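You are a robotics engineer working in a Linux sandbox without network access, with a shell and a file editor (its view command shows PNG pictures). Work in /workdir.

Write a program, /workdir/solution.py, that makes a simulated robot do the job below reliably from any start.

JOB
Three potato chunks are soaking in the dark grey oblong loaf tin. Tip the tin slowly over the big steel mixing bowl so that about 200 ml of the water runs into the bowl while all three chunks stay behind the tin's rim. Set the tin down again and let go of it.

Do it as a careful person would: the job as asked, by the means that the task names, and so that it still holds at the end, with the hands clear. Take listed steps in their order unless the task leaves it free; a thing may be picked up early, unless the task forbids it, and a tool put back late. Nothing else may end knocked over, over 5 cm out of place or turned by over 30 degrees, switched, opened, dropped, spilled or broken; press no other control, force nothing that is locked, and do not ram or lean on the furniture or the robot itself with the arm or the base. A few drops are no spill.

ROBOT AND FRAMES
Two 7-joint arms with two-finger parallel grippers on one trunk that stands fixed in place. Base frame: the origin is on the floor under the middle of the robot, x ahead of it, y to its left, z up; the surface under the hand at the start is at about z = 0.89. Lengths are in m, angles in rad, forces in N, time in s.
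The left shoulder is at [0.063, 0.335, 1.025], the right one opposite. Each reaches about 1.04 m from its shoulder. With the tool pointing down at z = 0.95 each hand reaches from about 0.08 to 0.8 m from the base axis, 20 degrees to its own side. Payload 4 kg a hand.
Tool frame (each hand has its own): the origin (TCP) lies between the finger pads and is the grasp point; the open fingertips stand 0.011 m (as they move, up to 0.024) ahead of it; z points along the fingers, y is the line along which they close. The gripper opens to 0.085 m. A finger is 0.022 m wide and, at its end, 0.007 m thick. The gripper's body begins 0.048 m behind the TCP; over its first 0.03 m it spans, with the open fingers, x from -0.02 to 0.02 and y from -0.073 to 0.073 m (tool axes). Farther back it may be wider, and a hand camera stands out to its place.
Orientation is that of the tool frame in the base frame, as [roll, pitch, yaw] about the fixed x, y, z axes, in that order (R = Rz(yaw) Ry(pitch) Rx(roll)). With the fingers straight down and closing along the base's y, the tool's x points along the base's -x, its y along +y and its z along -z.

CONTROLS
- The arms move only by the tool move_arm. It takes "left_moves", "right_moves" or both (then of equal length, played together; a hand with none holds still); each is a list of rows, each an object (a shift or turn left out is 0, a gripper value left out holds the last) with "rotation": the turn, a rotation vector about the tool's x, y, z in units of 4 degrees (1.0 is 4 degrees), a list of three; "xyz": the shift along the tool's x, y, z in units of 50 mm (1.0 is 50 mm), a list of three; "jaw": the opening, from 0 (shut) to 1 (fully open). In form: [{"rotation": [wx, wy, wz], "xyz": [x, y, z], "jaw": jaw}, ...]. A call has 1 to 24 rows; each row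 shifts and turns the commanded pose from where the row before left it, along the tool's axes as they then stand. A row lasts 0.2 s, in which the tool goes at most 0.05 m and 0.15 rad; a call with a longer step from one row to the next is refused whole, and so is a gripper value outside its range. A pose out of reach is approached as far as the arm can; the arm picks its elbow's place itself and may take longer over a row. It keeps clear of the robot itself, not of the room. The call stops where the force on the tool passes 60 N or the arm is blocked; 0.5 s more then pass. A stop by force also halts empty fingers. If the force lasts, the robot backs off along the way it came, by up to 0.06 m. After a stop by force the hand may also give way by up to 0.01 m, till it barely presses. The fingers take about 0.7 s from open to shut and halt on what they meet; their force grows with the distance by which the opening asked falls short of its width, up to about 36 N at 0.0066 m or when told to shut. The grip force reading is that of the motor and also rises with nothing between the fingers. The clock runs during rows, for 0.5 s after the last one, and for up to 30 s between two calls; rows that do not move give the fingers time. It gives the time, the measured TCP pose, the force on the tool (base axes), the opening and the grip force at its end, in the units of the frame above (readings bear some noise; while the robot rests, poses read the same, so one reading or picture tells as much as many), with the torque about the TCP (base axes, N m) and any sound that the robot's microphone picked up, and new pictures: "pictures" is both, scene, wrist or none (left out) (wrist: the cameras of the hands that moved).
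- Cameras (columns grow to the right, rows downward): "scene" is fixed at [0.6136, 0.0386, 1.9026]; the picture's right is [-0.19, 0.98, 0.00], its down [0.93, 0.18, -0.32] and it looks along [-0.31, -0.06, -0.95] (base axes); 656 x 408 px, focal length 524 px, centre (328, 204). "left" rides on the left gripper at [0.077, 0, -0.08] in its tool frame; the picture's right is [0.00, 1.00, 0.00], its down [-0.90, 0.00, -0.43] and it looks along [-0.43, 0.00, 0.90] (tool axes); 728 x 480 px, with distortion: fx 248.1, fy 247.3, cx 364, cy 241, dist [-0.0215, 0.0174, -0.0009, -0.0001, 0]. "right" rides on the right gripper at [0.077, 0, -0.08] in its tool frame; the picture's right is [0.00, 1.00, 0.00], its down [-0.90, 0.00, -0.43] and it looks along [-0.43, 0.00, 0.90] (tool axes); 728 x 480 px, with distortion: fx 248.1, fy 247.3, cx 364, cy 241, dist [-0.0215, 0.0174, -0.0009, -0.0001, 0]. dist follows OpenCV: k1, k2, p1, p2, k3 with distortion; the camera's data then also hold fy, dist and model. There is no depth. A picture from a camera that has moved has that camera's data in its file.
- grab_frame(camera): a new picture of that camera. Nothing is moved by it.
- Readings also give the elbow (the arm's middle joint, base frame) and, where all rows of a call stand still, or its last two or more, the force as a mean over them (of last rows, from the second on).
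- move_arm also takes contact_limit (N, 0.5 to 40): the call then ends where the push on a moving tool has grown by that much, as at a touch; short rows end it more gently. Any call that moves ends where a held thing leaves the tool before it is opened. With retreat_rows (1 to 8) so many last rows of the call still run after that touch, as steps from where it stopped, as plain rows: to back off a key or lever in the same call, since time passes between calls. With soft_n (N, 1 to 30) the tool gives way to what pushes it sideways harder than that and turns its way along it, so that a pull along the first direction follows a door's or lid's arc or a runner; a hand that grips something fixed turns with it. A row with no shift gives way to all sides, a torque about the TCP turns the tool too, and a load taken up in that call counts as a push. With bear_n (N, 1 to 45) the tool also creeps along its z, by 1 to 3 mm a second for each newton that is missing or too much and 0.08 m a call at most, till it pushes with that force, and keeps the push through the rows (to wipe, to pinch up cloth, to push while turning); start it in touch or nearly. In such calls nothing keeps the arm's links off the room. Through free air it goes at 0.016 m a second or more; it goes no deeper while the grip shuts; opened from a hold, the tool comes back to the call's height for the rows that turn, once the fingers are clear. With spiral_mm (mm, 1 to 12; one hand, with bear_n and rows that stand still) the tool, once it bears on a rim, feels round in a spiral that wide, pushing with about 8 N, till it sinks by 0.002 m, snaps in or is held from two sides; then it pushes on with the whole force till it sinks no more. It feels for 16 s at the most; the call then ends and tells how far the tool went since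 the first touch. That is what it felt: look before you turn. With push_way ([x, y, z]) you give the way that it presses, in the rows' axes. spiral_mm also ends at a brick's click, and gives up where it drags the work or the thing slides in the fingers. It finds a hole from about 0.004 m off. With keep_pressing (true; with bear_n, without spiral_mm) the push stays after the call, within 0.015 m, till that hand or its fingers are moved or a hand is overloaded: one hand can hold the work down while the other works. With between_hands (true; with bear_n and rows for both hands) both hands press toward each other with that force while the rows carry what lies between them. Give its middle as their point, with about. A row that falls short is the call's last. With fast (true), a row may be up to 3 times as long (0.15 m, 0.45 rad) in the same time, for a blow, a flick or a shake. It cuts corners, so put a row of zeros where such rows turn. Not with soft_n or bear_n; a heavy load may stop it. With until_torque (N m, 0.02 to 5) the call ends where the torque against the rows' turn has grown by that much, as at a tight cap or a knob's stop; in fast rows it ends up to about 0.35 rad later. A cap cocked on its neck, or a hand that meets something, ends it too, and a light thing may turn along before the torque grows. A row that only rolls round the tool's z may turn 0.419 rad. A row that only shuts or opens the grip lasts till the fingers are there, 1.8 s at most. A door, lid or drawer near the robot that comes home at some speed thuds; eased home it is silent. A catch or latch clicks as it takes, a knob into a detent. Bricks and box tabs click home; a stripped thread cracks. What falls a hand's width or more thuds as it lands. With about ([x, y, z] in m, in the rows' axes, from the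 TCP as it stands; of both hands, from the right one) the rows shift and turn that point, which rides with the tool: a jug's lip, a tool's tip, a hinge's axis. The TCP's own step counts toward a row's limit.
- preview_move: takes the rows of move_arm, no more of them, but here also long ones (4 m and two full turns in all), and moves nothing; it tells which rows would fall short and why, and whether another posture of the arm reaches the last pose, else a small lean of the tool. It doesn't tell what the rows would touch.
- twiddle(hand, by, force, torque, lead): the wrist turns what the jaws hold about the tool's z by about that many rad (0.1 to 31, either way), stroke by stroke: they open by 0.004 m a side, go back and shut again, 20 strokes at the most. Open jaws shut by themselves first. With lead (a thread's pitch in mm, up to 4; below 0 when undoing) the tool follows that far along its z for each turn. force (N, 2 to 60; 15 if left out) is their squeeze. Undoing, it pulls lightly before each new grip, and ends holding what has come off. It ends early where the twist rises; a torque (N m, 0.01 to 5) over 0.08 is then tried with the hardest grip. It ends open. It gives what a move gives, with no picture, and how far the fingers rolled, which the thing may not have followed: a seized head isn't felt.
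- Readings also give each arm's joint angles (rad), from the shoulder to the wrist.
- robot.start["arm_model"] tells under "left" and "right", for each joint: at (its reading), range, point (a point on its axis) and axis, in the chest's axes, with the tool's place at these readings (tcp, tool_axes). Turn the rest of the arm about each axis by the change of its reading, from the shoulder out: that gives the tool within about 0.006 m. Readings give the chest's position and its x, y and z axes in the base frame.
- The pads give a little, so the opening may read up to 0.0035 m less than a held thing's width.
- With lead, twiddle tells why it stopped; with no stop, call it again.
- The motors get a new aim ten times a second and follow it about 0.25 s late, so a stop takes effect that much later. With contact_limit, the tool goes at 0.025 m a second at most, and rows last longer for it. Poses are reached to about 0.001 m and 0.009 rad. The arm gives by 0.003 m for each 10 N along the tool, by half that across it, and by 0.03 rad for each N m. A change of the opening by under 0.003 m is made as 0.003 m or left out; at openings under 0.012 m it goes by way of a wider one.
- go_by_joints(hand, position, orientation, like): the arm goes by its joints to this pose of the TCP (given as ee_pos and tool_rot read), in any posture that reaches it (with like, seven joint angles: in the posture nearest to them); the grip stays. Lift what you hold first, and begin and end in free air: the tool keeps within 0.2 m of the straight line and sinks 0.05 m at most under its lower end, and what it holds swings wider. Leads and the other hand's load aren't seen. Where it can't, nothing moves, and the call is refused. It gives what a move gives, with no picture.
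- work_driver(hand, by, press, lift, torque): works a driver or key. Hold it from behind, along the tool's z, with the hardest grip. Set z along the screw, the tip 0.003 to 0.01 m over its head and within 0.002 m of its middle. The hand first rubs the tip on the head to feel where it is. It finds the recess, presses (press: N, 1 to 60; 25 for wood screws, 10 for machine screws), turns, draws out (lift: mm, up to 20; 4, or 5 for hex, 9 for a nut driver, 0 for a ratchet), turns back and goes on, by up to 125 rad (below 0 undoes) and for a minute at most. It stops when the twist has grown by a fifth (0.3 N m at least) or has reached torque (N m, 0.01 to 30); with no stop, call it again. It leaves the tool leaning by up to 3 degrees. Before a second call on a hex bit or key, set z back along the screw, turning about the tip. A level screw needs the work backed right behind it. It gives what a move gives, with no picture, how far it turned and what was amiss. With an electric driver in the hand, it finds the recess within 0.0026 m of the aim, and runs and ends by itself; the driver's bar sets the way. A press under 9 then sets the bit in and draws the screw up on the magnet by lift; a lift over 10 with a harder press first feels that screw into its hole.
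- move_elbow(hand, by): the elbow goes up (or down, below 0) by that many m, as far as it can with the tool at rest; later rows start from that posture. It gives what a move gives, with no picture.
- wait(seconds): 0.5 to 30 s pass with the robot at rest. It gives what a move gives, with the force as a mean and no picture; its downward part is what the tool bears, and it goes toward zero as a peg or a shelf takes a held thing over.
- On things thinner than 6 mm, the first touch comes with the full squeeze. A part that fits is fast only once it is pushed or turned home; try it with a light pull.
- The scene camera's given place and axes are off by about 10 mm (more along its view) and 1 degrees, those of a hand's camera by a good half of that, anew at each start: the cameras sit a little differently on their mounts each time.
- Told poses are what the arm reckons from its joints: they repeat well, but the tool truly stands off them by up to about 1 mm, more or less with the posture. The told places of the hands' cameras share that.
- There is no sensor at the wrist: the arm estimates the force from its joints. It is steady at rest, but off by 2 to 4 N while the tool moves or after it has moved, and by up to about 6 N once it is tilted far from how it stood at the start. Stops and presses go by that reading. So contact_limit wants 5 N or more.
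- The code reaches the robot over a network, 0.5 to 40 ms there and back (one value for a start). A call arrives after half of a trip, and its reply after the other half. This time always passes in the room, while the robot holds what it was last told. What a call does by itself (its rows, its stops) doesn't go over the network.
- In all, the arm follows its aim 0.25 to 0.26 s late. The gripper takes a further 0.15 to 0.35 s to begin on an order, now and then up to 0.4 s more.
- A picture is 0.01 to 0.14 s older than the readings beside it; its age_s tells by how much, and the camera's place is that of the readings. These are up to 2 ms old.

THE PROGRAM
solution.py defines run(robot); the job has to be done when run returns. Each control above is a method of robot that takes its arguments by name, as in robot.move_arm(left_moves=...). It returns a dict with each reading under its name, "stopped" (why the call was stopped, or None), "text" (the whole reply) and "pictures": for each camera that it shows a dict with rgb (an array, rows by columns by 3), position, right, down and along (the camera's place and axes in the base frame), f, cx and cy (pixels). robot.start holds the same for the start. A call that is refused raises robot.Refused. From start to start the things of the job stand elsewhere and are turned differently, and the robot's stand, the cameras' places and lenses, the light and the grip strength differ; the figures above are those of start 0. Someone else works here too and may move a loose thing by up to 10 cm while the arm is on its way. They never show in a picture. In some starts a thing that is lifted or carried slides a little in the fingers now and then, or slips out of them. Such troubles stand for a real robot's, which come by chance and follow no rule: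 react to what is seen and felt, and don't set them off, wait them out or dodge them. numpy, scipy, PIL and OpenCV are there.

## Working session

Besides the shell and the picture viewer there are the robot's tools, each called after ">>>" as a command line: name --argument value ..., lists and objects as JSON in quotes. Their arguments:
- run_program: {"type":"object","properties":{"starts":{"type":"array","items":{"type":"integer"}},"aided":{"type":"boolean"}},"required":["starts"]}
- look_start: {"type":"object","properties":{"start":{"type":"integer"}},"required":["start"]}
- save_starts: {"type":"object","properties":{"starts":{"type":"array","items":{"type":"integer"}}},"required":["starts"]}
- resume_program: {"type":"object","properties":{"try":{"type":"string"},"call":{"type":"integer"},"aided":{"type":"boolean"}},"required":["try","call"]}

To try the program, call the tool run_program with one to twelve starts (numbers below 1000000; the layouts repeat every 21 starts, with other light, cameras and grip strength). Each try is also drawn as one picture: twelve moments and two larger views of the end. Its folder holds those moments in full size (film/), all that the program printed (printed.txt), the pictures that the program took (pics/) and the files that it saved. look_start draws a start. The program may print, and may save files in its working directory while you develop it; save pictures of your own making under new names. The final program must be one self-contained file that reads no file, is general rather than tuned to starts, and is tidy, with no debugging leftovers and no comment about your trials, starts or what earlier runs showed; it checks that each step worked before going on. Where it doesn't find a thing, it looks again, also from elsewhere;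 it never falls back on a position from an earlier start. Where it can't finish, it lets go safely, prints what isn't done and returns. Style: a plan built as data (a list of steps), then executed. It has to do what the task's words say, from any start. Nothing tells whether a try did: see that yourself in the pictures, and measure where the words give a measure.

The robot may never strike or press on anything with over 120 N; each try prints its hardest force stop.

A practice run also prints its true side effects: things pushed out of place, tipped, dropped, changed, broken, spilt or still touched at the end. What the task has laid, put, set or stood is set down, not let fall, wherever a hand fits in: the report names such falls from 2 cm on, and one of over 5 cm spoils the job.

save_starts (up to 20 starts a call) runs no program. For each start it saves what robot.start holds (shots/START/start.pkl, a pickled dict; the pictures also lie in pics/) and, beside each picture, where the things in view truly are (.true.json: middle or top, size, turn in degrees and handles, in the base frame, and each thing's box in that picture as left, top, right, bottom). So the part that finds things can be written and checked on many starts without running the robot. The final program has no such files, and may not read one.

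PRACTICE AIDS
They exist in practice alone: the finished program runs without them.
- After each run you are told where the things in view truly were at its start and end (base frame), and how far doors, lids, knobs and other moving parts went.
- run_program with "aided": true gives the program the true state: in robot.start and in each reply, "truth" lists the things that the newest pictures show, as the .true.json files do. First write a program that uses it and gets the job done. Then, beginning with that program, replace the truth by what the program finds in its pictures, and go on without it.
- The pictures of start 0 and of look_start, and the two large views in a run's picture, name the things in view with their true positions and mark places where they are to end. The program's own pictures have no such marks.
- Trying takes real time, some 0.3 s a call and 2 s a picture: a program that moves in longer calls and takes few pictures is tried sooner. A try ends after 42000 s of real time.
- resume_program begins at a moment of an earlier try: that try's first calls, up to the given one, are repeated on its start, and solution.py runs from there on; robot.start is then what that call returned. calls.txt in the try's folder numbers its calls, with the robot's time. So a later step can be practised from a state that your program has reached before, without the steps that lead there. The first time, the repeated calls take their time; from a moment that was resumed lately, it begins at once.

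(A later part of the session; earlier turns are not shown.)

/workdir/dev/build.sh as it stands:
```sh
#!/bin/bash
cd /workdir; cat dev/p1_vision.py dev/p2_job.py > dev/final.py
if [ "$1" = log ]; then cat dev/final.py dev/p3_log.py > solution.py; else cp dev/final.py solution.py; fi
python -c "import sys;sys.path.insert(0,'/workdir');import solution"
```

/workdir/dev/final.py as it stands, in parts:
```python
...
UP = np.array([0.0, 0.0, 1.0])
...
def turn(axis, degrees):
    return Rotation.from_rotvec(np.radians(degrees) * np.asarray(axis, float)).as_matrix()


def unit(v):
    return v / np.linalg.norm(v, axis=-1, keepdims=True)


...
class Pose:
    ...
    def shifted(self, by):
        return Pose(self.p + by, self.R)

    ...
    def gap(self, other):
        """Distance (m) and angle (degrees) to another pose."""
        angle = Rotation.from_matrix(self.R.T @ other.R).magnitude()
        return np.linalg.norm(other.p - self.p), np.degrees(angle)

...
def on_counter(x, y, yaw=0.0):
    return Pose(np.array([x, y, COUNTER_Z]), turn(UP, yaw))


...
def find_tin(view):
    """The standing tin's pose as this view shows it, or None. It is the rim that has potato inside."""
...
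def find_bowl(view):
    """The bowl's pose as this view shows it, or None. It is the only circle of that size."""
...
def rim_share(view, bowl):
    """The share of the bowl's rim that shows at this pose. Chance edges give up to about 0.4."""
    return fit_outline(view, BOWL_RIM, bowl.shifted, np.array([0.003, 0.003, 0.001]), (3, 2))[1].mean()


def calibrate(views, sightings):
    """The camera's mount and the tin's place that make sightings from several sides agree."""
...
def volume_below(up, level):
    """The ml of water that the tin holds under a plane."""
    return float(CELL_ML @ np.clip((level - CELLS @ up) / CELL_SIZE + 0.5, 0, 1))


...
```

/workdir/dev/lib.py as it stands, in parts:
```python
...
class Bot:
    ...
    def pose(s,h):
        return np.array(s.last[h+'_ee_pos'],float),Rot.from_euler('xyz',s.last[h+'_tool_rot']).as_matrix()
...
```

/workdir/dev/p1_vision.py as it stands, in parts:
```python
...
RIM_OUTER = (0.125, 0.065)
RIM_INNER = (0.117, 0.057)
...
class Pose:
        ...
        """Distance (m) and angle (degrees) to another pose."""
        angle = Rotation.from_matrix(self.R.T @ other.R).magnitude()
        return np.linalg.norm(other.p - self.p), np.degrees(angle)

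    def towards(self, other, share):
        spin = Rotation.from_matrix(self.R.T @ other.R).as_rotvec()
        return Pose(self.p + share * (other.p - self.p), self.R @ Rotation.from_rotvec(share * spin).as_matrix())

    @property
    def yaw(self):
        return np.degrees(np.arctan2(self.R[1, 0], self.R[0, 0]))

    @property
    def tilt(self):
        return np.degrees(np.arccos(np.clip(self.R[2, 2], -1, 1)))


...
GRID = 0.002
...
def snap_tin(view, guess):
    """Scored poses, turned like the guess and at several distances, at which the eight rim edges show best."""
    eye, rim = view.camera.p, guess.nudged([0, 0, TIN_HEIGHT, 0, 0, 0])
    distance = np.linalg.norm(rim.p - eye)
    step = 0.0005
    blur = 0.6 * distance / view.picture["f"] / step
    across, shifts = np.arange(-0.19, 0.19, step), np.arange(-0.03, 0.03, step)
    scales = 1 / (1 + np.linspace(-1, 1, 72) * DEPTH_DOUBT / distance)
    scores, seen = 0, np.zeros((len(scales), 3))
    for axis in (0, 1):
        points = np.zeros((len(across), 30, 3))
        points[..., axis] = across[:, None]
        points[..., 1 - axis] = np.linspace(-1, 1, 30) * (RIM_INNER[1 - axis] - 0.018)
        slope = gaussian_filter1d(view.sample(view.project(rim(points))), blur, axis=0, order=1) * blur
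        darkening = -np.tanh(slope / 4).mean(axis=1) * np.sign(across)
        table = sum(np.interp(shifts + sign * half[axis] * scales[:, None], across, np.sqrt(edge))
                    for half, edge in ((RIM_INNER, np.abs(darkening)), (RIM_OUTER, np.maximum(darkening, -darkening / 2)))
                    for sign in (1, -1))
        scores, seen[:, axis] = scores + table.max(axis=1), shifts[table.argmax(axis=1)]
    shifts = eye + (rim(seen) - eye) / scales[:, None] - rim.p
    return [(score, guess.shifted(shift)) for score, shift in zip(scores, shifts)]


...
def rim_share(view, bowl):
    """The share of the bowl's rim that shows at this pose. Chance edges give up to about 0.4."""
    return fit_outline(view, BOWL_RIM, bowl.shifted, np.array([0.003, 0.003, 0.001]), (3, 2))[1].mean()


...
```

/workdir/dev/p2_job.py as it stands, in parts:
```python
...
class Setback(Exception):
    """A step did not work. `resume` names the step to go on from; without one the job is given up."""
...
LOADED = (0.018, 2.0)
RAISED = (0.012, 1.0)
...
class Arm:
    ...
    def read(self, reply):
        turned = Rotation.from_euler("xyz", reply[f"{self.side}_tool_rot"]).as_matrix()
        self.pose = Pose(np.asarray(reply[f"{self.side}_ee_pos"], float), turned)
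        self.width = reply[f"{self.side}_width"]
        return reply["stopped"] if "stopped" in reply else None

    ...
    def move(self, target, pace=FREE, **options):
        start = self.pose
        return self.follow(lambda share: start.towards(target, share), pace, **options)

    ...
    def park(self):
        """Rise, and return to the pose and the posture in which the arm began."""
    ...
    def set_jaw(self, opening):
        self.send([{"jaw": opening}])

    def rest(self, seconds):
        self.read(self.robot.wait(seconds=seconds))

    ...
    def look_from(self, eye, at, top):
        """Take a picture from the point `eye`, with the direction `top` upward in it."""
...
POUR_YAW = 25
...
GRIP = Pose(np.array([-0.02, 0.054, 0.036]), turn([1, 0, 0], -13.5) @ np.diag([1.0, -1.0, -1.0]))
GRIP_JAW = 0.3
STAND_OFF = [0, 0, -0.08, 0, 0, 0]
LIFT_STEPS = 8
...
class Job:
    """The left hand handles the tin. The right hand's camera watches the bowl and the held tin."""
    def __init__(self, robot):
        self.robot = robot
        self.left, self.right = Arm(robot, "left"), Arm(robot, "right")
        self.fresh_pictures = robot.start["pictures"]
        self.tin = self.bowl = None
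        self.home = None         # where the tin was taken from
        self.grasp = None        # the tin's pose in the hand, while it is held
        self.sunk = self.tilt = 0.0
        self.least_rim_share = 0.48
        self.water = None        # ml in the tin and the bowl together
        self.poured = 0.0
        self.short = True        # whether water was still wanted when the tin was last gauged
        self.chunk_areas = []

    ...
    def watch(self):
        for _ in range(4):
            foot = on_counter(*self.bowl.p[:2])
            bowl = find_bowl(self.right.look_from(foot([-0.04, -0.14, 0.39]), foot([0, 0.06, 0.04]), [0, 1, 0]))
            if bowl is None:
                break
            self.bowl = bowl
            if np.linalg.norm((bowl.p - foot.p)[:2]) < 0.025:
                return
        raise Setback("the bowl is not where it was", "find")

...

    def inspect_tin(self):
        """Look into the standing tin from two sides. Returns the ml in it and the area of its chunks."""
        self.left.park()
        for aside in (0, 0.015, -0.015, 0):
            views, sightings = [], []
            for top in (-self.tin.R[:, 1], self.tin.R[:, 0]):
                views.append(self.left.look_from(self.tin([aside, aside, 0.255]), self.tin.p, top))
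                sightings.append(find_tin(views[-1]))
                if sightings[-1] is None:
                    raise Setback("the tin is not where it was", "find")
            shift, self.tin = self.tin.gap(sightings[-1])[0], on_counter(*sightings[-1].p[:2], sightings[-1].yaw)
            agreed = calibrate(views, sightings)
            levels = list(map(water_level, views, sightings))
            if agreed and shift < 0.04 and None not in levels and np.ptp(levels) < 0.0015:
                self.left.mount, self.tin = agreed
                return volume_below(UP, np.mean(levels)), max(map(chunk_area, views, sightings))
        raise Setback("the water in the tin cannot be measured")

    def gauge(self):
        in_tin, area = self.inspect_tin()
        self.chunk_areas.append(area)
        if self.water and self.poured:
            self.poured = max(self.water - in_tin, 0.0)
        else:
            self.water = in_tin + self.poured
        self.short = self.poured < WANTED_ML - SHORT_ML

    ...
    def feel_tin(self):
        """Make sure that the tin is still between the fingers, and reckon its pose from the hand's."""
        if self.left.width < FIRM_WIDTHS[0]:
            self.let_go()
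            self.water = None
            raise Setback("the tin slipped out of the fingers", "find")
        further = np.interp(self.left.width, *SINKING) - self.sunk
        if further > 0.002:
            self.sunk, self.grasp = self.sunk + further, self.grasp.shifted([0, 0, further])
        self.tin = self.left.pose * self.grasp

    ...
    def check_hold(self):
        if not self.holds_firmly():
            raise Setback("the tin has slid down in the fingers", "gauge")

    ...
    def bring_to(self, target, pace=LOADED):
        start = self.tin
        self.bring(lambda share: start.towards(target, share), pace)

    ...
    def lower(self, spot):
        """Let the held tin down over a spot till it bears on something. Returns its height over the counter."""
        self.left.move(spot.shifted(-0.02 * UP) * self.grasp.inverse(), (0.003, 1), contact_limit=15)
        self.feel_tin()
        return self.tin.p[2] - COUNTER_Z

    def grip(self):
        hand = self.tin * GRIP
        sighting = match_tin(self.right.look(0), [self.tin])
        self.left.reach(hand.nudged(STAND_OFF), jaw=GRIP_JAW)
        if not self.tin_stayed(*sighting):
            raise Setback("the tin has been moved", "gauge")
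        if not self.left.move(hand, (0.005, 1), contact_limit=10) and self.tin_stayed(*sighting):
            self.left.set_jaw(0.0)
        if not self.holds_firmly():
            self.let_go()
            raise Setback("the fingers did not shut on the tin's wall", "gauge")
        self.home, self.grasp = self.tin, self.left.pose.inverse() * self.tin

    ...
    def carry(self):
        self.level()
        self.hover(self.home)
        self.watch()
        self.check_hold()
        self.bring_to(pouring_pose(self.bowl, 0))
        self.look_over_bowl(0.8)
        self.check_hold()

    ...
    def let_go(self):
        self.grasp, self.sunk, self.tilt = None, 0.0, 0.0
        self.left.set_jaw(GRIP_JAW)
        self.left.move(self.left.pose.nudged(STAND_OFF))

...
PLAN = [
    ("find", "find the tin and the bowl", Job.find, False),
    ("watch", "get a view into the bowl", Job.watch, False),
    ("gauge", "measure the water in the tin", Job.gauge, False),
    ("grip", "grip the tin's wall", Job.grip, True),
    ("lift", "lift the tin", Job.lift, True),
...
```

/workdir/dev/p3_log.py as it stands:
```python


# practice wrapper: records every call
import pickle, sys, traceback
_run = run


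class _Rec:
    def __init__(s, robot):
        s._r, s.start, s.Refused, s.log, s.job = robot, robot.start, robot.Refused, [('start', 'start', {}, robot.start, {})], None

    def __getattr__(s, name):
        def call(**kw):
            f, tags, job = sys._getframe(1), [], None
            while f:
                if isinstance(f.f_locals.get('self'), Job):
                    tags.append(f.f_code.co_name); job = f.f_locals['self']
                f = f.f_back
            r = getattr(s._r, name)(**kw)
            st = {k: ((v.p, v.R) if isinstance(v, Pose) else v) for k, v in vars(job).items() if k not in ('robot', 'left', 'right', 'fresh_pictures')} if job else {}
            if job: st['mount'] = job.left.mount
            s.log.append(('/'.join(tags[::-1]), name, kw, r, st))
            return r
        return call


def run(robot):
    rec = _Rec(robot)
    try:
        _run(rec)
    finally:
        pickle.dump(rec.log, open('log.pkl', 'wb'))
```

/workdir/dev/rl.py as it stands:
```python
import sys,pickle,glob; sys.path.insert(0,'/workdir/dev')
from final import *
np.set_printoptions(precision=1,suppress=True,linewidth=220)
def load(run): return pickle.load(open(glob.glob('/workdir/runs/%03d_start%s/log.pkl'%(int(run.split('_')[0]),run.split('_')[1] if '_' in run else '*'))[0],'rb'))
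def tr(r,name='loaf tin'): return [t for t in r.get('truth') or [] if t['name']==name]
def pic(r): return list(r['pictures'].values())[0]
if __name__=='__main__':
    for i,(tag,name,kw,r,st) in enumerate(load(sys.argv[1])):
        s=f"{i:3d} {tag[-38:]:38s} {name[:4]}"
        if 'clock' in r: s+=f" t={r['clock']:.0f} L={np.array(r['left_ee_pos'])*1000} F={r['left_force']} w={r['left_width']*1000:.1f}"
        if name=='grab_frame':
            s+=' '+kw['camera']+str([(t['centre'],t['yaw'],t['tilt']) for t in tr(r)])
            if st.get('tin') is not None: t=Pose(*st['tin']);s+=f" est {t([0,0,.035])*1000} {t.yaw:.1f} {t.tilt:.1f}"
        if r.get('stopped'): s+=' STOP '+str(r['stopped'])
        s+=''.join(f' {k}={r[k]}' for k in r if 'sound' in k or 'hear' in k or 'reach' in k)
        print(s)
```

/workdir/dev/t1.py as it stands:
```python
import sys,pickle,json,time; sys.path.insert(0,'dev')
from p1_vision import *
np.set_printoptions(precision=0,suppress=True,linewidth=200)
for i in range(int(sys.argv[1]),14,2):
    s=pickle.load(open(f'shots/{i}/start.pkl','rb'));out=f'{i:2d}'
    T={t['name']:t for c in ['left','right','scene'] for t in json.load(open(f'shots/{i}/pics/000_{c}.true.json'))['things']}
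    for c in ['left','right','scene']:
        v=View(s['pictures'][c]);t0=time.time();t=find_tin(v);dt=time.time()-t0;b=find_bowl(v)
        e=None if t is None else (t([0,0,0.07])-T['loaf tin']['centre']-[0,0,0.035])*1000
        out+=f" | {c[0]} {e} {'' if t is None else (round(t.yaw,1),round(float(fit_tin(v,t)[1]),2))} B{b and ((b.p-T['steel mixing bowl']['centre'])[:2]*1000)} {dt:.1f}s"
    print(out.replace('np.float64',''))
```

```bash
cd /workdir/dev; python - <<'E'
s=open('p2_job.py').read()
def rep(a,b):
    global s
    assert s.count(a)==1,(s.count(a),a)
    s=s.replace(a,b)
rep('''            bowl = find_bowl(self.right.look_from(foot([-0.04, -0.14, 0.39]), foot([0, 0.06, 0.04]), [0, 1, 0]))
            if bowl is None:
''','''            view = self.right.look_from(foot([-0.04, -0.14, 0.39]), foot([0, 0.06, 0.04]), [0, 1, 0])
            bowl = find_bowl(view)
            if bowl is None or rim_share(view, bowl) < 0.55:
''')
i=s.index("    def inspect_tin");j=s.index("    def gauge")
s=s[:i]+'''    def inspect_tin(self):
        """Look into the standing tin from two sides, till two sights of the water's level agree.

        Returns the ml in the tin and the area of its chunks.
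        """
        self.left.park()
        levels = []
        for aside in (0, 0.015, -0.015, 0.025, -0.025):
            views, sightings = [], []
            for top in (-self.tin.R[:, 1], self.tin.R[:, 0]):
                views.append(self.left.look_from(self.tin([aside, aside, 0.255]), self.tin.p, top))
                sightings.append(find_tin(views[-1]))
                if sightings[-1] is None:
                    raise Setback("the tin is not where it was", "find")
            shift, self.tin = self.tin.gap(sightings[-1])[0], on_counter(*sightings[-1].p[:2], sightings[-1].yaw)
            agreed = calibrate(views, sightings)
            if agreed and shift < 0.04:
                self.left.mount, self.tin = agreed
                levels = sorted(levels + list(filter(None, map(water_level, views, sightings))))
                gaps = np.diff(levels)
                if len(gaps) and gaps.min() < 0.0015:
                    level = levels[gaps.argmin()] + gaps.min() / 2
                    return volume_below(UP, level), max(map(chunk_area, views, sightings))
        raise Setback("the water in the tin cannot be measured")

'''+s[j:]
rep("        hand = self.tin * GRIP\n","        hand = self.tin * GRIP.shifted([GRIP_SHIFTS[self.missed_grips % len(GRIP_SHIFTS)], 0, 0])\n")
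rep('''            self.let_go()
            raise Setback("the fingers did not''','''            self.let_go()
            self.missed_grips += 1
            raise Setback("the fingers did not''')
rep("GRIP_JAW = 0.3\n","GRIP_SHIFTS = (0, 0.015, -0.015, 0.03)     # other places along the wall, where a chunk is in the way\nGRIP_JAW = 0.3\n")
rep("        self.least_rim_share = 0.48\n","        self.missed_grips = 0\n        self.least_rim_share = 0.48\n")
open('p2_job.py','w').write(s)
E
./build.sh log
cat > e7.py <<'E'


# practice only: the robot itself plays the co-worker who moves the tin (odd starts) or the bowl
def _move_tin(job, robot, d, yaw):
    back = job.left.pose
    o = Job(robot); o.left, o.right, o.tin, o.bowl = job.left, job.right, job.tin, job.bowl
    _grip(o); o.bring_to(o.home.shifted(0.012 * UP), RAISED)
    spot = on_counter(*(o.home.p[:2] + d), o.home.yaw + yaw)
    o.bring_to(spot.shifted(0.012 * UP), (0.008, 1)); o.lower(spot); o.let_go()
    job.left.move(job.left.pose.shifted(0.05 * UP)); job.left.move(back, jaw=1.0)
    print("co-worker moved the tin")


def _move_bowl(job, d):
    r, back = job.right, job.right.pose
    u = unit(np.append(d, 0.0))
    R = turn(UP, np.degrees(np.arctan2(u[1], u[0])) - 90) @ np.diag([-1.0, 1.0, -1.0])
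    a = Pose(np.append(job.bowl.p[:2], 0) - u * 0.118 + [0, 0, 0.995], R)
    r.move(a.shifted(0.15 * UP), jaw=0.5); r.move(a, (0.01, 2), contact_limit=12); r.set_jaw(0.0)
    r.move(a.shifted(np.append(d, 0.003)), (0.006, 1)); r.set_jaw(0.5)
    r.move(r.pose.shifted(0.15 * UP)); r.move(back, jaw=1.0)
    print("co-worker moved the bowl")


_grip, _reach, _bring_to, _done = Job.grip, Arm.reach, Job.bring_to, set()


def _patched_grip(job):
    def reach(arm, target, **kw):
        Arm.reach = _reach
        _move_tin(job, job.robot, np.array([0.05, 0.07]), 20)
        _reach(arm, target, **kw)
    if 'tin' not in _done:
        _done.add('tin'); Arm.reach = reach
    _grip(job)


def _patched_bring(job, target, pace=LOADED):
    if 'bowl' not in _done and abs(target.yaw - POUR_YAW) < 0.01:
        _done.add('bowl'); _move_bowl(job, np.array([-0.03, 0.085]))
    _bring_to(job, target, pace)


Job.bring_to = _patched_bring
PLAN[3] = ("grip", "grip", _patched_grip, True)
E
cat final.py e7.py p3_log.py > ../solution.py; cd ..; python -c "import solution"
```

```text
(no output)
```

>>> run_program --starts '[6]' --aided true

```text
start 6: the program ran to its end; ended at 333 s after 129 calls; force stops 0; side effects: mixing bowl was pushed out of place; picture: runs/014_start6/film.png
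truly, at the start (base frame, m): loaf tin middle [0.48, 0.17, 0.925], turned 180.0 degrees; steel mixing bowl middle [0.498, -0.172, 0.952], turned -12.0 degrees; potato chunk middle [0.416, 0.168, 0.907], turned -179.0 degrees; potato chunk middle [0.481, 0.168, 0.91], turned 179.0 degrees; potato chunk middle [0.546, 0.169, 0.909], turned 180.0 degrees; rosemary sprig middle [0.496, -0.453, 0.966], turned 134.0 degrees; rosemary sprig middle [0.371, -0.496, 0.958], turned 16.0 degrees; green pepper strip middle [0.414, -0.468, 0.939], turned 178.0 degrees
truly, at the end (base frame, m): loaf tin middle [0.531, 0.241, 0.925], turned -160.0 degrees; steel mixing bowl middle [0.574, -0.061, 0.952], turned -26.0 degrees; wire clasp middle [0.73, -0.237, 1.029], turned to 0.0 degrees (shut 0.0, open 150.0); salt jar lid middle [0.753, -0.288, 1.03], turned to -0.0 degrees (shut 0.0, open 125.0); salt jar middle [0.754, -0.288, 0.954], turned -155.0 degrees; potato chunk middle [0.461, 0.186, 0.907], turned -156.0 degrees; potato chunk middle [0.494, 0.201, 0.91], turned -154.0 degrees; potato chunk middle [0.533, 0.209, 0.909], turned -143.0 degrees; white bowl middle [0.88, -0.1, 0.925], turned 180.0 degrees; square plate middle [0.8, 0.085, 0.903], turned -168.0 degrees
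truly, parts that move: wire clasp turns from 0 (shut) to 150 (open) degrees: 0 at the start, 0 to 0 on the way, 0 at the end; salt jar lid turns from 0 (shut) to 125 (open) degrees: -0 at the start, -0 to -0 on the way, -0 at the end; cutlery drawer slides from 0 (shut) to 400 (open) mm: 0 at the start, 0 to 0 on the way, 0 at the end
co-worker moved the tin
Step 'grip': the tin has been moved.
co-worker moved the bowl
Step 'carry': the bowl does not show under the tin.
By the tin's level, 193 ml have been poured.
Done.
```

```bash
cd /workdir/dev; ./build.sh; sed -n '1,/^class Job/p' p2_job.py; python - <<'E'
import ast,re
src=open('/workdir/solution.py').read()
names=set()
for n in ast.walk(ast.parse(src)):
    if isinstance(n,(ast.FunctionDef,ast.ClassDef)): names.add(n.name)
for n in ast.parse(src).body:
    if isinstance(n,ast.Assign):
        for t in n.targets:
            for m in ast.walk(t):
                if isinstance(m,ast.Name): names.add(m.id)
print('unused:',[n for n in names if len(re.findall(r'\b'+n+r'\b',src))<2], 'lines',src.count('\n'), 'longest',max(map(len,src.split('\n'))))
print([l for l in src.split('\n') if len(l)>120])
print(len(re.findall(r'\.tilt\b',src)),re.findall(r'\w+\.tilt\b',src))
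E
```

```text
# ---------------------------------------------------------------- moving

class Setback(Exception):
    """A step did not work. `resume` names the step to go on from; without one the job is given up."""

    def __init__(self, why, resume=None):
        super().__init__(why)
        self.resume = resume


FREE = (0.035, 7.0)      # the most that one row shifts (m) and turns (degrees)
LOADED = (0.018, 2.0)
RAISED = (0.012, 1.0)
MOST_ROWS = 24
FREE_Z = 1.17            # a hand is clear of the things on the counter at this height


class Arm:
    def __init__(self, robot, side):
        self.robot, self.side = robot, side
        self.mount = np.zeros(6)
        self.read(robot.start)
        self.parked = self.pose
        self.lens = self.pose.inverse() * View(robot.start["pictures"][side]).told

    def read(self, reply):
        turned = Rotation.from_euler("xyz", reply[f"{self.side}_tool_rot"]).as_matrix()
        self.pose = Pose(np.asarray(reply[f"{self.side}_ee_pos"], float), turned)
        self.width = reply[f"{self.side}_width"]
        return reply["stopped"] if "stopped" in reply else None

    def send(self, rows, **options):
        return self.read(self.robot.move_arm(**{f"{self.side}_moves": rows}, **options))

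    def follow(self, path, pace, jaw=None, **options):
        """Go along path(0..1), starting and ending softly. Returns why it was stopped, or None."""
        samples = [self.pose] + [path(share) for share in np.linspace(0, 1, 13)[1:]]
        length = np.sum([a.gap(b) for a, b in zip(samples, samples[1:])], axis=0)
        needed = max(2, np.max(length / pace) * np.pi / 2)
        legs = int(np.ceil(needed / MOST_ROWS))
        count = int(np.ceil(needed / legs))
        for leg in range(legs):
            rows, last = [], self.pose
            for eased in (1 - np.cos(np.pi * np.arange(1, count + 1) / count)) / 2:
                pose = path((leg + eased) / legs)
                step, last = last.inverse() * pose, pose
                rows.append({"xyz": (step.p / 0.05).tolist(),
                             "rotation": (Rotation.from_matrix(step.R).as_rotvec(degrees=True) / 4).tolist()})
            if jaw is not None:
                rows[0]["jaw"] = jaw
            stopped = self.send(rows, **options)
            if stopped:
                return stopped
        return None

    def move(self, target, pace=FREE, **options):
        start = self.pose
        return self.follow(lambda share: start.towards(target, share), pace, **options)

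    def reach(self, target, within=0.01, **options):
        """Go to a pose through free air."""
        stopped = self.move(target, **options)
        if stopped or self.pose.gap(target)[0] > within:
            raise Setback(f"the {self.side} hand did not get to its place ({stopped or 'out of reach'})", "find")

    def park(self):
        """Rise, and return to the pose and the posture in which the arm began."""
        if self.pose.gap(self.parked)[0] > 0.01:
            self.move(self.pose.shifted(max(0, FREE_Z - self.pose.p[2]) * UP))
            position, orientation, like = (list(self.robot.start[f"{self.side}_{name}"])
                                           for name in ("ee_pos", "tool_rot", "joint angles"))
            with suppress(self.robot.Refused):
                self.read(self.robot.go_by_joints(hand=self.side, position=position, orientation=orientation, like=like))

    def set_jaw(self, opening):
        self.send([{"jaw": opening}])

    def rest(self, seconds):
        self.read(self.robot.wait(seconds=seconds))

    def look(self, settle=0.8):
        if settle:
            self.rest(settle)
        return View(self.robot.grab_frame(camera=self.side)["pictures"][self.side], self.mount)

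    def look_from(self, eye, at, top):
        """Take a picture from the point `eye`, with the direction `top` upward in it."""
        along = unit(at - eye)
        right = unit(np.cross(along, top))
        camera = Pose(eye, np.column_stack([right, np.cross(along, right), along]))
        self.reach(camera * self.lens.inverse(), within=0.1, jaw=1.0)
        return self.look()


# ---------------------------------------------------------------- the way of pouring

# The tin pours over its near right corner and points away from the right hand's camera.
POUR_YAW = 25
POUR_AXIS = np.array([np.sin(np.radians(15)), -np.cos(np.radians(15)), 0])
LIP_PLACE = np.array([-0.005, -0.02, 0])
STEEPEST = 40
CARRY_HEIGHT = 0.17
UNDERSIDE = np.vstack([rectangle(np.add(cavity_half(z), 0.005), 0, z, 0.01)[0] for z in (0, 0.02, 0.04)])

# The corner is a notched weir: its flow goes with the 2.5th power of the water that stands over the lip.
HOLD_SECONDS = 6
DRAIN = 3.6e-4 * (HOLD_SECONDS + 1.5)


def tipped(degrees):
    return turn(UP, POUR_YAW) @ turn(POUR_AXIS, degrees)


def tilt_keeping(ml):
    """The tilt at which the tin holds that much."""
    ml = np.clip(ml, volume_kept(tipped(STEEPEST)), volume_kept(tipped(0)))
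    return brentq(lambda degrees: volume_kept(tipped(degrees)) - ml, 0, STEEPEST, xtol=0.01)


def excess_for(ml):
    """The ml that have to stand over the lip for that much to run out during one hold."""
    return brentq(lambda excess: excess - (excess ** -1.5 + DRAIN) ** (-2 / 3) - max(ml, 1), 1, 2000)


def pouring_pose(bowl, degrees):
    """The tipped tin with its lip over the bowl, as low as its underside clears the rim and the counter's things."""
    R = tipped(degrees)
    points = (UNDERSIDE - LIP) @ R.T + LIP_PLACE
    lowest = np.interp(np.hypot(points[:, 0], points[:, 1]), [0.09, 0.105, 0.16, 0.22],
                       [BOWL_HEIGHT - 0.025, BOWL_HEIGHT + 0.024, BOWL_HEIGHT + 0.024, CARRY_HEIGHT])
    lip = np.append((bowl.p + LIP_PLACE)[:2], COUNTER_Z + np.max(lowest - points[:, 2]))
    return Pose(lip - R @ LIP, R)


# ---------------------------------------------------------------- the job

WANTED_ML = 200
NEAR_ML = 10             # pouring ends this near to the wanted amount
SHORT_ML = 20            # if more than this is missing in the end, the tin is taken up again
OVER_ML = 35             # more than this over the wanted amount is reported
MARGINS_ML = (55, 9, 4, 2, 0)    # each helping aims this much short of the wanted amount
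LEAST_HELPING_ML = 8
MOST_MISJUDGED_ML = 35   # how far the sight of the bowl may overrule the tin's tilt

# The left hand pinches the tin's left wall deep under the rim, leaning so that the tin hangs level.
GRIP = Pose(np.array([-0.02, 0.054, 0.036]), turn([1, 0, 0], -13.5) @ np.diag([1.0, -1.0, -1.0]))
GRIP_SHIFTS = (0, 0.015, -0.015, 0.03)     # other places along the wall, where a chunk is in the way
GRIP_JAW = 0.3
STAND_OFF = [0, 0, -0.08, 0, 0, 0]
LIFT_STEPS = 8
LEAST_SWING = 1.7

# As the tin slides down, its rim wedges the fingers apart: their opening tells how far it has sunk.
FIRM_WIDTHS = (0.003, 0.0076)
SINKING = ([0.0065, 0.0078, 0.0088, 0.0105], [0.0, 0.012, 0.023, 0.030])
HANGING = 0.018          # sunk further than this, the tin hangs by its rim and is set down without delay


class Job:
unused: ['__mul__', '__call__'] lines 942 longest 122
['                inner, outer = (np.roll(lines, sign * round(half[axis] / GRID), axis) for half in (RIM_INNER, RIM_OUTER))', '                    for half, edge in ((RIM_INNER, np.abs(darkening)), (RIM_OUTER, np.maximum(darkening, -darkening / 2)))', '                self.read(self.robot.go_by_joints(hand=self.side, position=position, orientation=orientation, like=like))']
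6 ['self.tilt', 'self.tilt', 'self.tilt', 'self.tilt', 'self.tilt', 'self.tilt']
```

```bash
cd /workdir/dev; python - <<'E'
def rep(a,b):
    global s
    assert s.count(a)==1,(s.count(a),a)
    s=s.replace(a,b)
s=open('p1_vision.py').read()
rep('''
    @property
    def tilt(self):
        return np.degrees(np.arccos(np.clip(self.R[2, 2], -1, 1)))
''','')
rep('''                inner, outer = (np.roll(lines, sign * round(half[axis] / GRID), axis) for half in (RIM_INNER, RIM_OUTER))
''','''                inner, outer = (np.roll(lines, sign * round(half[axis] / GRID), axis)
                                for half in (RIM_INNER, RIM_OUTER))
''')
rep('''        table = sum(np.interp(shifts + sign * half[axis] * scales[:, None], across, np.sqrt(edge))
                    for half, edge in ((RIM_INNER, np.abs(darkening)), (RIM_OUTER, np.maximum(darkening, -darkening / 2)))
                    for sign in (1, -1))
''','''        edges = (RIM_INNER, np.abs(darkening)), (RIM_OUTER, np.maximum(darkening, -darkening / 2))
        table = sum(np.interp(shifts + sign * half[axis] * scales[:, None], across, np.sqrt(edge))
                    for half, edge in edges for sign in (1, -1))
''')
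rep("The share of the bowl's rim that shows at this pose. Chance edges give up to about 0.4.","The share of the bowl's rim that lies on edges at this pose.")
open('p1_vision.py','w').write(s)
s=open('p2_job.py').read()
rep('''            position, orientation, like = (list(self.robot.start[f"{self.side}_{name}"])
                                           for name in ("ee_pos", "tool_rot", "joint angles"))
            with suppress(self.robot.Refused):
                self.read(self.robot.go_by_joints(hand=self.side, position=position, orientation=orientation, like=like))
''','''            place, turned, joints = (list(self.robot.start[f"{self.side}_{name}"])
                                     for name in ("ee_pos", "tool_rot", "joint angles"))
            with suppress(self.robot.Refused):
                self.read(self.robot.go_by_joints(hand=self.side, position=place, orientation=turned, like=joints))
''')
rep('''        return reply["stopped"] if "stopped" in reply else None''','''        return reply.get("stopped")''')
rep('''        self.watch()
        self.check_hold()
''','''        self.watch()
        self.left.rest(0.5)
        self.feel_tin()
        self.check_hold()
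''')
rep('''WANTED_ML = 200
NEAR_ML = 10             # pouring ends this near to the wanted amount
SHORT_ML = 20            # if more than this is missing in the end, the tin is taken up again
OVER_ML = 35             # more than this over the wanted amount is reported
MARGINS_ML = (55, 9, 4, 2, 0)    # each helping aims this much short of the wanted amount
LEAST_HELPING_ML = 8
MOST_MISJUDGED_ML = 35   # how far the sight of the bowl may overrule the tin's tilt
''','''WANTED_ML = 200
NEAR_ML = 10                     # pouring ends this near to the wanted amount
SHORT_ML = 20                    # if more than this is missing in the end, the tin is taken up again
OVER_ML = 35                     # more than this over the wanted amount is reported
MARGINS_ML = (55, 9, 4, 2, 0)    # each helping aims this much short of the wanted amount
LEAST_HELPING_ML = 8
MOST_MISJUDGED_ML = 35           # how far the sight of the bowl may overrule the tin's tilt
''')
rep("LEAST_SWING = 1.7\n","LEAST_SWING = 1.7        # degrees of swing in the fingers from which the tin is set right\n")
open('p2_job.py','w').write(s)
s=open('rl.py').read()
s=s.replace("from final import *\n","from final import *\nPose.tilt=property(lambda s:np.degrees(np.arccos(np.clip(s.R[2,2],-1,1))))\n")
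open('rl.py','w').write(s)
E
./build.sh; cd ..; grep -n "pickle\|open(\|truth" solution.py; timeout 500 python dev/t1.py 0 2>&1 | tail -4; md5sum solution.py
```

```text
 6 | l [-10.   2.  17.] ((0.5), 0.7) B[-15.  -2.] 5.9s | r [-2.  1. 11.] ((0.2), 0.76) B[-3.  3.] 4.8s | s [-13.   4. -11.] ((0.0), 0.89) B[-12.   4.] 1.4s
 8 | l [-6. -2. -1.] ((-0.1), 1.0) B[-8.  1.] 3.8s | r [-4. -1. -6.] ((0.4), 0.86) B[-4. -2.] 3.8s | s [ 9. -6. 16.] ((0.2), 0.76) B[10. -4.] 3.1s
10 | l [-1.  5.  3.] ((0.1), 0.79) B[-2.  7.] 5.7s | r [-4. -0. 14.] ((-0.1), 0.82) B[-5. -0.] 4.1s | s [-1. -4. 10.] ((0.9), 0.77) B[ 5. -3.] 3.1s
12 | l [ 2. -0. 10.] ((-0.2), 0.82) B[ 1. -5.] 4.0s | r [-9. -5.  9.] ((0.7), 0.95) B[-5. -4.] 3.9s | s [ 14.  -2. -20.] ((-0.4), 0.73) B[13.  1.] 2.0s
c1f8c9b3628ce224223cfbedaa71e50d  solution.py
```

>>> run_program --starts '[14,15,16,17,18,19,20]'

```text
start 14: the program ran to its end; ended at 606 s after 254 calls; force stops 0; side effects: none; picture: runs/015_start14/film.png
truly, at the start (base frame, m): loaf tin middle [0.48, 0.22, 0.925], turned 180.0 degrees; steel mixing bowl middle [0.496, -0.076, 0.952], turned 89.0 degrees; potato chunk middle [0.416, 0.218, 0.907], turned -180.0 degrees; potato chunk middle [0.481, 0.218, 0.91], turned 179.0 degrees; potato chunk middle [0.546, 0.219, 0.909], turned 180.0 degrees; rosemary sprig middle [0.497, -0.403, 0.966], turned 134.0 degrees; red onion slice middle [0.535, -0.366, 0.938], turned -153.0 degrees; green pepper strip middle [0.414, -0.418, 0.939], turned 178.0 degrees; wire clasp middle [0.73, -0.187, 1.029], turned to 0.0 degrees (shut 0.0, open 150.0); red onion slice middle [0.479, -0.389, 0.921], turned 9.0 degrees; rosemary sprig middle [0.371, -0.446, 0.958], turned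 16.0 degrees; potato chunk middle [0.461, -0.412, 0.931], turned -125.0 degrees; potato chunk middle [0.504, -0.384, 0.923], turned 114.0 degrees; orange pepper strip middle [0.461, -0.428, 0.948], turned 161.0 degrees; red onion slice middle [0.545, -0.378, 0.936], turned 134.0 degrees; potato chunk middle [0.404, -0.437, 0.939], turned 109.0 degrees
truly, at the end (base frame, m): loaf tin middle [0.479, 0.222, 0.925], turned 177.0 degrees; steel mixing bowl middle [0.496, -0.076, 0.952], turned 89.0 degrees; rosemary sprig middle [0.497, -0.403, 0.966], turned 134.0 degrees; red onion slice middle [0.535, -0.366, 0.938], turned -153.0 degrees; wire clasp middle [0.73, -0.187, 1.029], turned to 0.0 degrees (shut 0.0, open 150.0); red onion slice middle [0.545, -0.378, 0.936], turned 134.0 degrees; potato chunk middle [0.504, -0.384, 0.923], turned 114.0 degrees; potato chunk middle [0.578, -0.377, 0.934], turned -58.0 degrees; potato chunk middle [0.461, -0.412, 0.931], turned -125.0 degrees; orange pepper strip middle [0.461, -0.428, 0.948], turned 161.0 degrees; salt jar lid middle [0.754, -0.238, 1.03], turned to -0.0 degrees (shut 0.0, open 125.0); potato chunk middle [0.393, 0.199, 0.907], turned -179.0 degrees; tomato wedge middle [0.56, -0.37, 0.905], turned -42.0 degrees; potato chunk middle [0.502, -0.42, 0.933], turned -14.0 degrees; potato chunk middle [0.428, 0.199, 0.91], turned -177.0 degrees; potato chunk middle [0.55, -0.426, 0.944], turned -33.0 degrees
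truly, parts that move: wire clasp turns from 0 (shut) to 150 (open) degrees: 0 at the start, 0 to 0 on the way, 0 at the end; salt jar lid turns from 0 (shut) to 125 (open) degrees: -0 at the start, -0 to -0 on the way, -0 at the end
Step 'pour': the bowl does not show under the tin.
By the tin's level, 160 ml have been poured.
Step 'confirm': that is too little.
By the tin's level, 166 ml have been poured.
Step 'confirm': that is too little.
By the tin's level, 168 ml have been poured.
Step 'confirm': that is too little.
By the tin's level, 183 ml have been poured.
Done.

start 15: the program ran to its end; ended at 259 s after 90 calls; force stops 0; side effects: none; picture: runs/015_start15/film.png
truly, at the start (base frame, m): loaf tin middle [0.48, 0.17, 0.925], turned 180.0 degrees; steel mixing bowl middle [0.482, -0.132, 0.952], turned 5.0 degrees; potato chunk middle [0.416, 0.168, 0.907], turned 180.0 degrees; potato chunk middle [0.481, 0.168, 0.91], turned 179.0 degrees; potato chunk middle [0.546, 0.169, 0.909], turned -180.0 degrees; wire clasp middle [0.73, -0.237, 1.029], turned to 0.0 degrees (shut 0.0, open 150.0)
truly, at the end (base frame, m): loaf tin middle [0.481, 0.171, 0.925], turned -180.0 degrees; steel mixing bowl middle [0.482, -0.132, 0.952], turned 5.0 degrees; rosemary sprig middle [0.496, -0.453, 0.966], turned 134.0 degrees; red onion slice middle [0.535, -0.416, 0.938], turned -153.0 degrees; red onion slice middle [0.545, -0.428, 0.936], turned 134.0 degrees; wire clasp middle [0.73, -0.237, 1.029], turned to 0.0 degrees (shut 0.0, open 150.0); orange pepper strip middle [0.461, -0.478, 0.948], turned 161.0 degrees; potato chunk middle [0.578, -0.427, 0.934], turned -58.0 degrees; potato chunk middle [0.396, 0.153, 0.907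], turned -178.0 degrees; potato chunk middle [0.502, -0.47, 0.933], turned -14.0 degrees; potato chunk middle [0.432, 0.149, 0.91], turned -180.0 degrees; potato chunk middle [0.55, -0.476, 0.944], turned -33.0 degrees; salt jar lid middle [0.753, -0.288, 1.03], turned to -0.0 degrees (shut 0.0, open 125.0); rosemary sprig middle [0.371, -0.496, 0.958], turned 16.0 degrees; tomato wedge middle [0.567, -0.457, 0.928], turned -26.0 degrees; potato chunk middle [0.47, 0.143, 0.909], turned -177.0 degrees
truly, parts that move: wire clasp turns from 0 (shut) to 150 (open) degrees: 0 at the start, 0 to 0 on the way, 0 at the end; salt jar lid turns from 0 (shut) to 125 (open) degrees: -0 at the start, -0 to -0 on the way, -0 at the end
By the tin's level, 213 ml have been poured.
Done.

start 16: the program ran to its end; ended at 234 s after 84 calls; force stops 0; side effects: none; picture: runs/015_start16/film.png
truly, at the start (base frame, m): loaf tin middle [0.53, 0.17, 0.925], turned 180.0 degrees; steel mixing bowl middle [0.561, -0.124, 0.952], turned -5.0 degrees; potato chunk middle [0.466, 0.168, 0.907], turned 180.0 degrees; potato chunk middle [0.531, 0.168, 0.91], turned 179.0 degrees; potato chunk middle [0.596, 0.169, 0.909], turned -180.0 degrees
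truly, at the end (base frame, m): loaf tin middle [0.531, 0.172, 0.925], turned -180.0 degrees; steel mixing bowl middle [0.561, -0.124, 0.952], turned -5.0 degrees; wire clasp middle [0.78, -0.237, 1.029], turned to 0.0 degrees (shut 0.0, open 150.0); salt jar lid middle [0.803, -0.288, 1.03], turned to -0.0 degrees (shut 0.0, open 125.0); potato chunk middle [0.446, 0.152, 0.907], turned -177.0 degrees; potato chunk middle [0.481, 0.15, 0.91], turned -177.0 degrees; salt jar middle [0.804, -0.288, 0.954], turned -155.0 degrees; potato chunk middle [0.519, 0.147, 0.909], turned 165.0 degrees; pepper shaker middle [0.815, -0.375, 0.938], turned 180.0 degrees; white wine bottle middle [0.897, -0.36, 1.042], turned -128.0 degrees
truly, parts that move: wire clasp turns from 0 (shut) to 150 (open) degrees: 0 at the start, 0 to 0 on the way, 0 at the end; salt jar lid turns from 0 (shut) to 125 (open) degrees: -0 at the start, -0 to -0 on the way, -0 at the end; cutlery drawer slides from 0 (shut) to 400 (open) mm: 0 at the start, 0 to 0 on the way, 0 at the end
By the tin's level, 200 ml have been poured.
Done.

start 17: the program ran to its end; ended at 207 s after 78 calls; force stops 0; side effects: none; picture: runs/015_start17/film.png
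truly, at the start (base frame, m): loaf tin middle [0.48, 0.12, 0.925], turned 180.0 degrees; steel mixing bowl middle [0.493, -0.179, 0.952], turned -106.0 degrees; potato chunk middle [0.416, 0.118, 0.907], turned 180.0 degrees; potato chunk middle [0.481, 0.118, 0.91], turned 179.0 degrees; potato chunk middle [0.546, 0.119, 0.909], turned -180.0 degrees
truly, at the end (base frame, m): loaf tin middle [0.477, 0.121, 0.925], turned 180.0 degrees; steel mixing bowl middle [0.493, -0.179, 0.952], turned -106.0 degrees; rosemary sprig middle [0.496, -0.503, 0.966], turned 134.0 degrees; red onion slice middle [0.535, -0.466, 0.938], turned -153.0 degrees; wire clasp middle [0.729, -0.287, 1.029], turned to 0.0 degrees (shut 0.0, open 150.0); red onion slice middle [0.545, -0.478, 0.936], turned 134.0 degrees; potato chunk middle [0.504, -0.484, 0.923], turned 114.0 degrees; potato chunk middle [0.578, -0.477, 0.934], turned -58.0 degrees; orange pepper strip middle [0.461, -0.528, 0.948], turned 161.0 degrees; potato chunk middle [0.461, -0.512, 0.931], turned -125.0 degrees; salt jar lid middle [0.753, -0.338, 1.03], turned to -0.0 degrees (shut 0.0, open 125.0); tomato wedge middle [0.56, -0.47, 0.905], turned -42.0 degrees; potato chunk middle [0.502, -0.52, 0.933], turned -14.0 degrees; potato chunk middle [0.55, -0.526, 0.944], turned -33.0 degrees; tomato wedge middle [0.567, -0.507, 0.928], turned -26.0 degrees; white onion slice middle [0.482, -0.559, 0.947], turned -84.0 degrees
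truly, parts that move: wire clasp turns from 0 (shut) to 150 (open) degrees: 0 at the start, 0 to 0 on the way, 0 at the end; salt jar lid turns from 0 (shut) to 125 (open) degrees: -0 at the start, -0 to -0 on the way, -0 at the end
The tin has swung by 3 degrees in the fingers.
The tin has swung by 2 degrees in the fingers.
By the tin's level, 213 ml have been poured.
Done.

start 18: the program ran to its end; ended at 198 s after 74 calls; force stops 0; side effects: none; picture: runs/015_start18/film.png
truly, at the start (base frame, m): loaf tin middle [0.48, 0.17, 0.925], turned 180.0 degrees; steel mixing bowl middle [0.481, -0.147, 0.952], turned -20.0 degrees; potato chunk middle [0.481, 0.168, 0.91], turned 180.0 degrees; potato chunk middle [0.546, 0.168, 0.909], turned 180.0 degrees; rosemary sprig middle [0.496, -0.453, 0.966], turned 134.0 degrees; red onion slice middle [0.535, -0.416, 0.938], turned -153.0 degrees; green pepper strip middle [0.414, -0.468, 0.939], turned 178.0 degrees; rosemary sprig middle [0.371, -0.496, 0.958], turned 16.0 degrees; wire clasp middle [0.73, -0.237, 1.029], turned to 0.0 degrees (shut 0.0, open 150.0); potato chunk middle [0.461, -0.462, 0.931], turned -125.0 degrees; potato chunk middle [0.504, -0.434, 0.923], turned 114.0 degrees; orange pepper strip middle [0.461, -0.478, 0.948], turned 161.0 degrees; red onion slice middle [0.545, -0.428, 0.936], turned 134.0 degrees
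truly, at the end (base frame, m): loaf tin middle [0.479, 0.171, 0.925], turned 180.0 degrees; steel mixing bowl middle [0.481, -0.147, 0.952], turned -20.0 degrees; wire clasp middle [0.73, -0.237, 1.029], turned to 0.0 degrees (shut 0.0, open 150.0); salt jar lid middle [0.753, -0.288, 1.03], turned to -0.0 degrees (shut 0.0, open 125.0); potato chunk middle [0.394, 0.145, 0.907], turned -176.0 degrees; potato chunk middle [0.431, 0.146, 0.91], turned -176.0 degrees; potato chunk middle [0.47, 0.141, 0.909], turned -169.0 degrees; salt jar middle [0.754, -0.288, 0.954], turned -155.0 degrees; pepper shaker middle [0.765, -0.375, 0.938], turned 180.0 degrees; white wine bottle middle [0.847, -0.36, 1.042], turned -128.0 degrees
truly, parts that move: wire clasp turns from 0 (shut) to 150 (open) degrees: 0 at the start, 0 to 0 on the way, 0 at the end; salt jar lid turns from 0 (shut) to 125 (open) degrees: -0 at the start, -0 to -0 on the way, -0 at the end
By the tin's level, 201 ml have been poured.
Done.

start 19: the program ran to its end; ended at 204 s after 76 calls; force stops 0; side effects: none; picture: runs/015_start19/film.png
truly, at the start (base frame, m): loaf tin middle [0.48, 0.12, 0.925], turned 180.0 degrees; steel mixing bowl middle [0.494, -0.167, 0.952], turned -177.0 degrees; potato chunk middle [0.416, 0.118, 0.907], turned 180.0 degrees; potato chunk middle [0.481, 0.118, 0.91], turned 179.0 degrees; potato chunk middle [0.546, 0.119, 0.909], turned -180.0 degrees
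truly, at the end (base frame, m): loaf tin middle [0.481, 0.12, 0.925], turned 180.0 degrees; steel mixing bowl middle [0.494, -0.167, 0.952], turned -177.0 degrees; rosemary sprig middle [0.496, -0.503, 0.966], turned 134.0 degrees; red onion slice middle [0.535, -0.466, 0.938], turned -153.0 degrees; wire clasp middle [0.729, -0.287, 1.029], turned to 0.0 degrees (shut 0.0, open 150.0); red onion slice middle [0.545, -0.478, 0.936], turned 134.0 degrees; potato chunk middle [0.504, -0.484, 0.923], turned 114.0 degrees; red onion slice middle [0.479, -0.489, 0.921], turned 9.0 degrees; potato chunk middle [0.578, -0.477, 0.934], turned -58.0 degrees; salt jar lid middle [0.753, -0.338, 1.03], turned to -0.0 degrees (shut 0.0, open 125.0); tomato wedge middle [0.56, -0.47, 0.905], turned -42.0 degrees; potato chunk middle [0.502, -0.52, 0.933], turned -14.0 degrees; potato chunk middle [0.55, -0.526, 0.944], turned -33.0 degrees; tomato wedge middle [0.567, -0.507, 0.928], turned -26.0 degrees; rosemary sprig middle [0.371, -0.546, 0.958], turned 16.0 degrees; white onion slice middle [0.482, -0.559, 0.947], turned -84.0 degrees
truly, parts that move: wire clasp turns from 0 (shut) to 150 (open) degrees: 0 at the start, 0 to 0 on the way, 0 at the end; salt jar lid turns from 0 (shut) to 125 (open) degrees: -0 at the start, -0 to -0 on the way, -0 at the end
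By the tin's level, 206 ml have been poured.
Done.

start 20: the program ran to its end; ended at 318 s after 120 calls; force stops 0; side effects: none; picture: runs/015_start20/film.png
truly, at the start (base frame, m): loaf tin middle [0.48, 0.12, 0.925], turned 180.0 degrees; steel mixing bowl middle [0.501, -0.213, 0.952], turned -89.0 degrees; potato chunk middle [0.481, 0.118, 0.91], turned 180.0 degrees; potato chunk middle [0.546, 0.118, 0.909], turned 180.0 degrees
truly, at the end (base frame, m): loaf tin middle [0.473, 0.126, 0.925], turned 180.0 degrees; steel mixing bowl middle [0.501, -0.213, 0.952], turned -89.0 degrees; wire clasp middle [0.729, -0.287, 1.029], turned to 0.0 degrees (shut 0.0, open 150.0); salt jar lid middle [0.753, -0.338, 1.03], turned to -0.0 degrees (shut 0.0, open 125.0); potato chunk middle [0.389, 0.098, 0.907], turned -171.0 degrees; potato chunk middle [0.43, 0.099, 0.91], turned -170.0 degrees; potato chunk middle [0.473, 0.095, 0.909], turned -163.0 degrees; salt jar middle [0.754, -0.338, 0.954], turned -155.0 degrees; pepper shaker middle [0.765, -0.425, 0.938], turned 180.0 degrees; roasting pan middle [0.471, -0.646, 0.927], turned -156.0 degrees; white wine bottle middle [0.847, -0.41, 1.042], turned -128.0 degrees
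truly, parts that move: wire clasp turns from 0 (shut) to 150 (open) degrees: 0 at the start, 0 to 0 on the way, 0 at the end; salt jar lid turns from 0 (shut) to 125 (open) degrees: -0 at the start, -0 to -0 on the way, -0 at the end; cutlery drawer slides from 0 (shut) to 400 (open) mm: 0 at the start, 0 to 0 on the way, 0 at the end
Step 'lift': the tin has slid down in the fingers.
Step 'lift': the tin has slid down in the fingers.
The tin has swung by 5 degrees in the fingers.
Step 'pour': the tin has slid down in the fingers.
By the tin's level, 192 ml have been poured.
Done.
```

```bash
cd /workdir; cp solution.py dev/sol_015.py; ls runs/015_start14/pics | grep -c png; ls runs/015_start14/pics | head -8; cat $(ls runs/015_start14/pics/*right.json | sed -n 2p) | tr -d '\n ' | cut -c1-600; echo; ls runs/015_start14/pics | grep png | tr '\n' ' '
```

```text
50
000_left.json
000_left.png
000_right.json
000_right.png
000_scene.json
000_scene.png
004_right.json
004_right.png
{"position":[0.4476,-0.2151,1.2806],"right":[0.9931,0.0033,0.1173],"down":[0.0605,-0.8707,-0.488],"along":[0.1006,0.4917,-0.865],"f":248.1,"cx":364.0,"cy":241.0,"fy":247.3,"dist":[-0.0215,0.0174,-0.0009,-0.0001,0],"model":"radial","age_s":0.042}

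000_left.png 000_right.png 000_scene.png 004_right.png 008_left.png 012_left.png 013_right.png 016_right.png 020_right.png 034_right.png 039_right.png 044_right.png 053_right.png 058_right.png 063_right.png 076_right.png 085_right.png 095_right.png 107_left.png 111_left.png 112_right.png 114_right.png 118_right.png 131_right.png 135_right.png 141_right.png 149_right.png 158_right.png 170_left.png 173_left.png 174_right.png 176_right.png 180_right.png 192_right.png 197_right.png 202_right.png 210_right.png 219_right.png 230_left.png 234_left.png 235_right.png 237_right.png 240_right.png 253_right.png 257_right.png 262_right.png 270_right.png 279_right.png 290_left.png 293_left.png 
```

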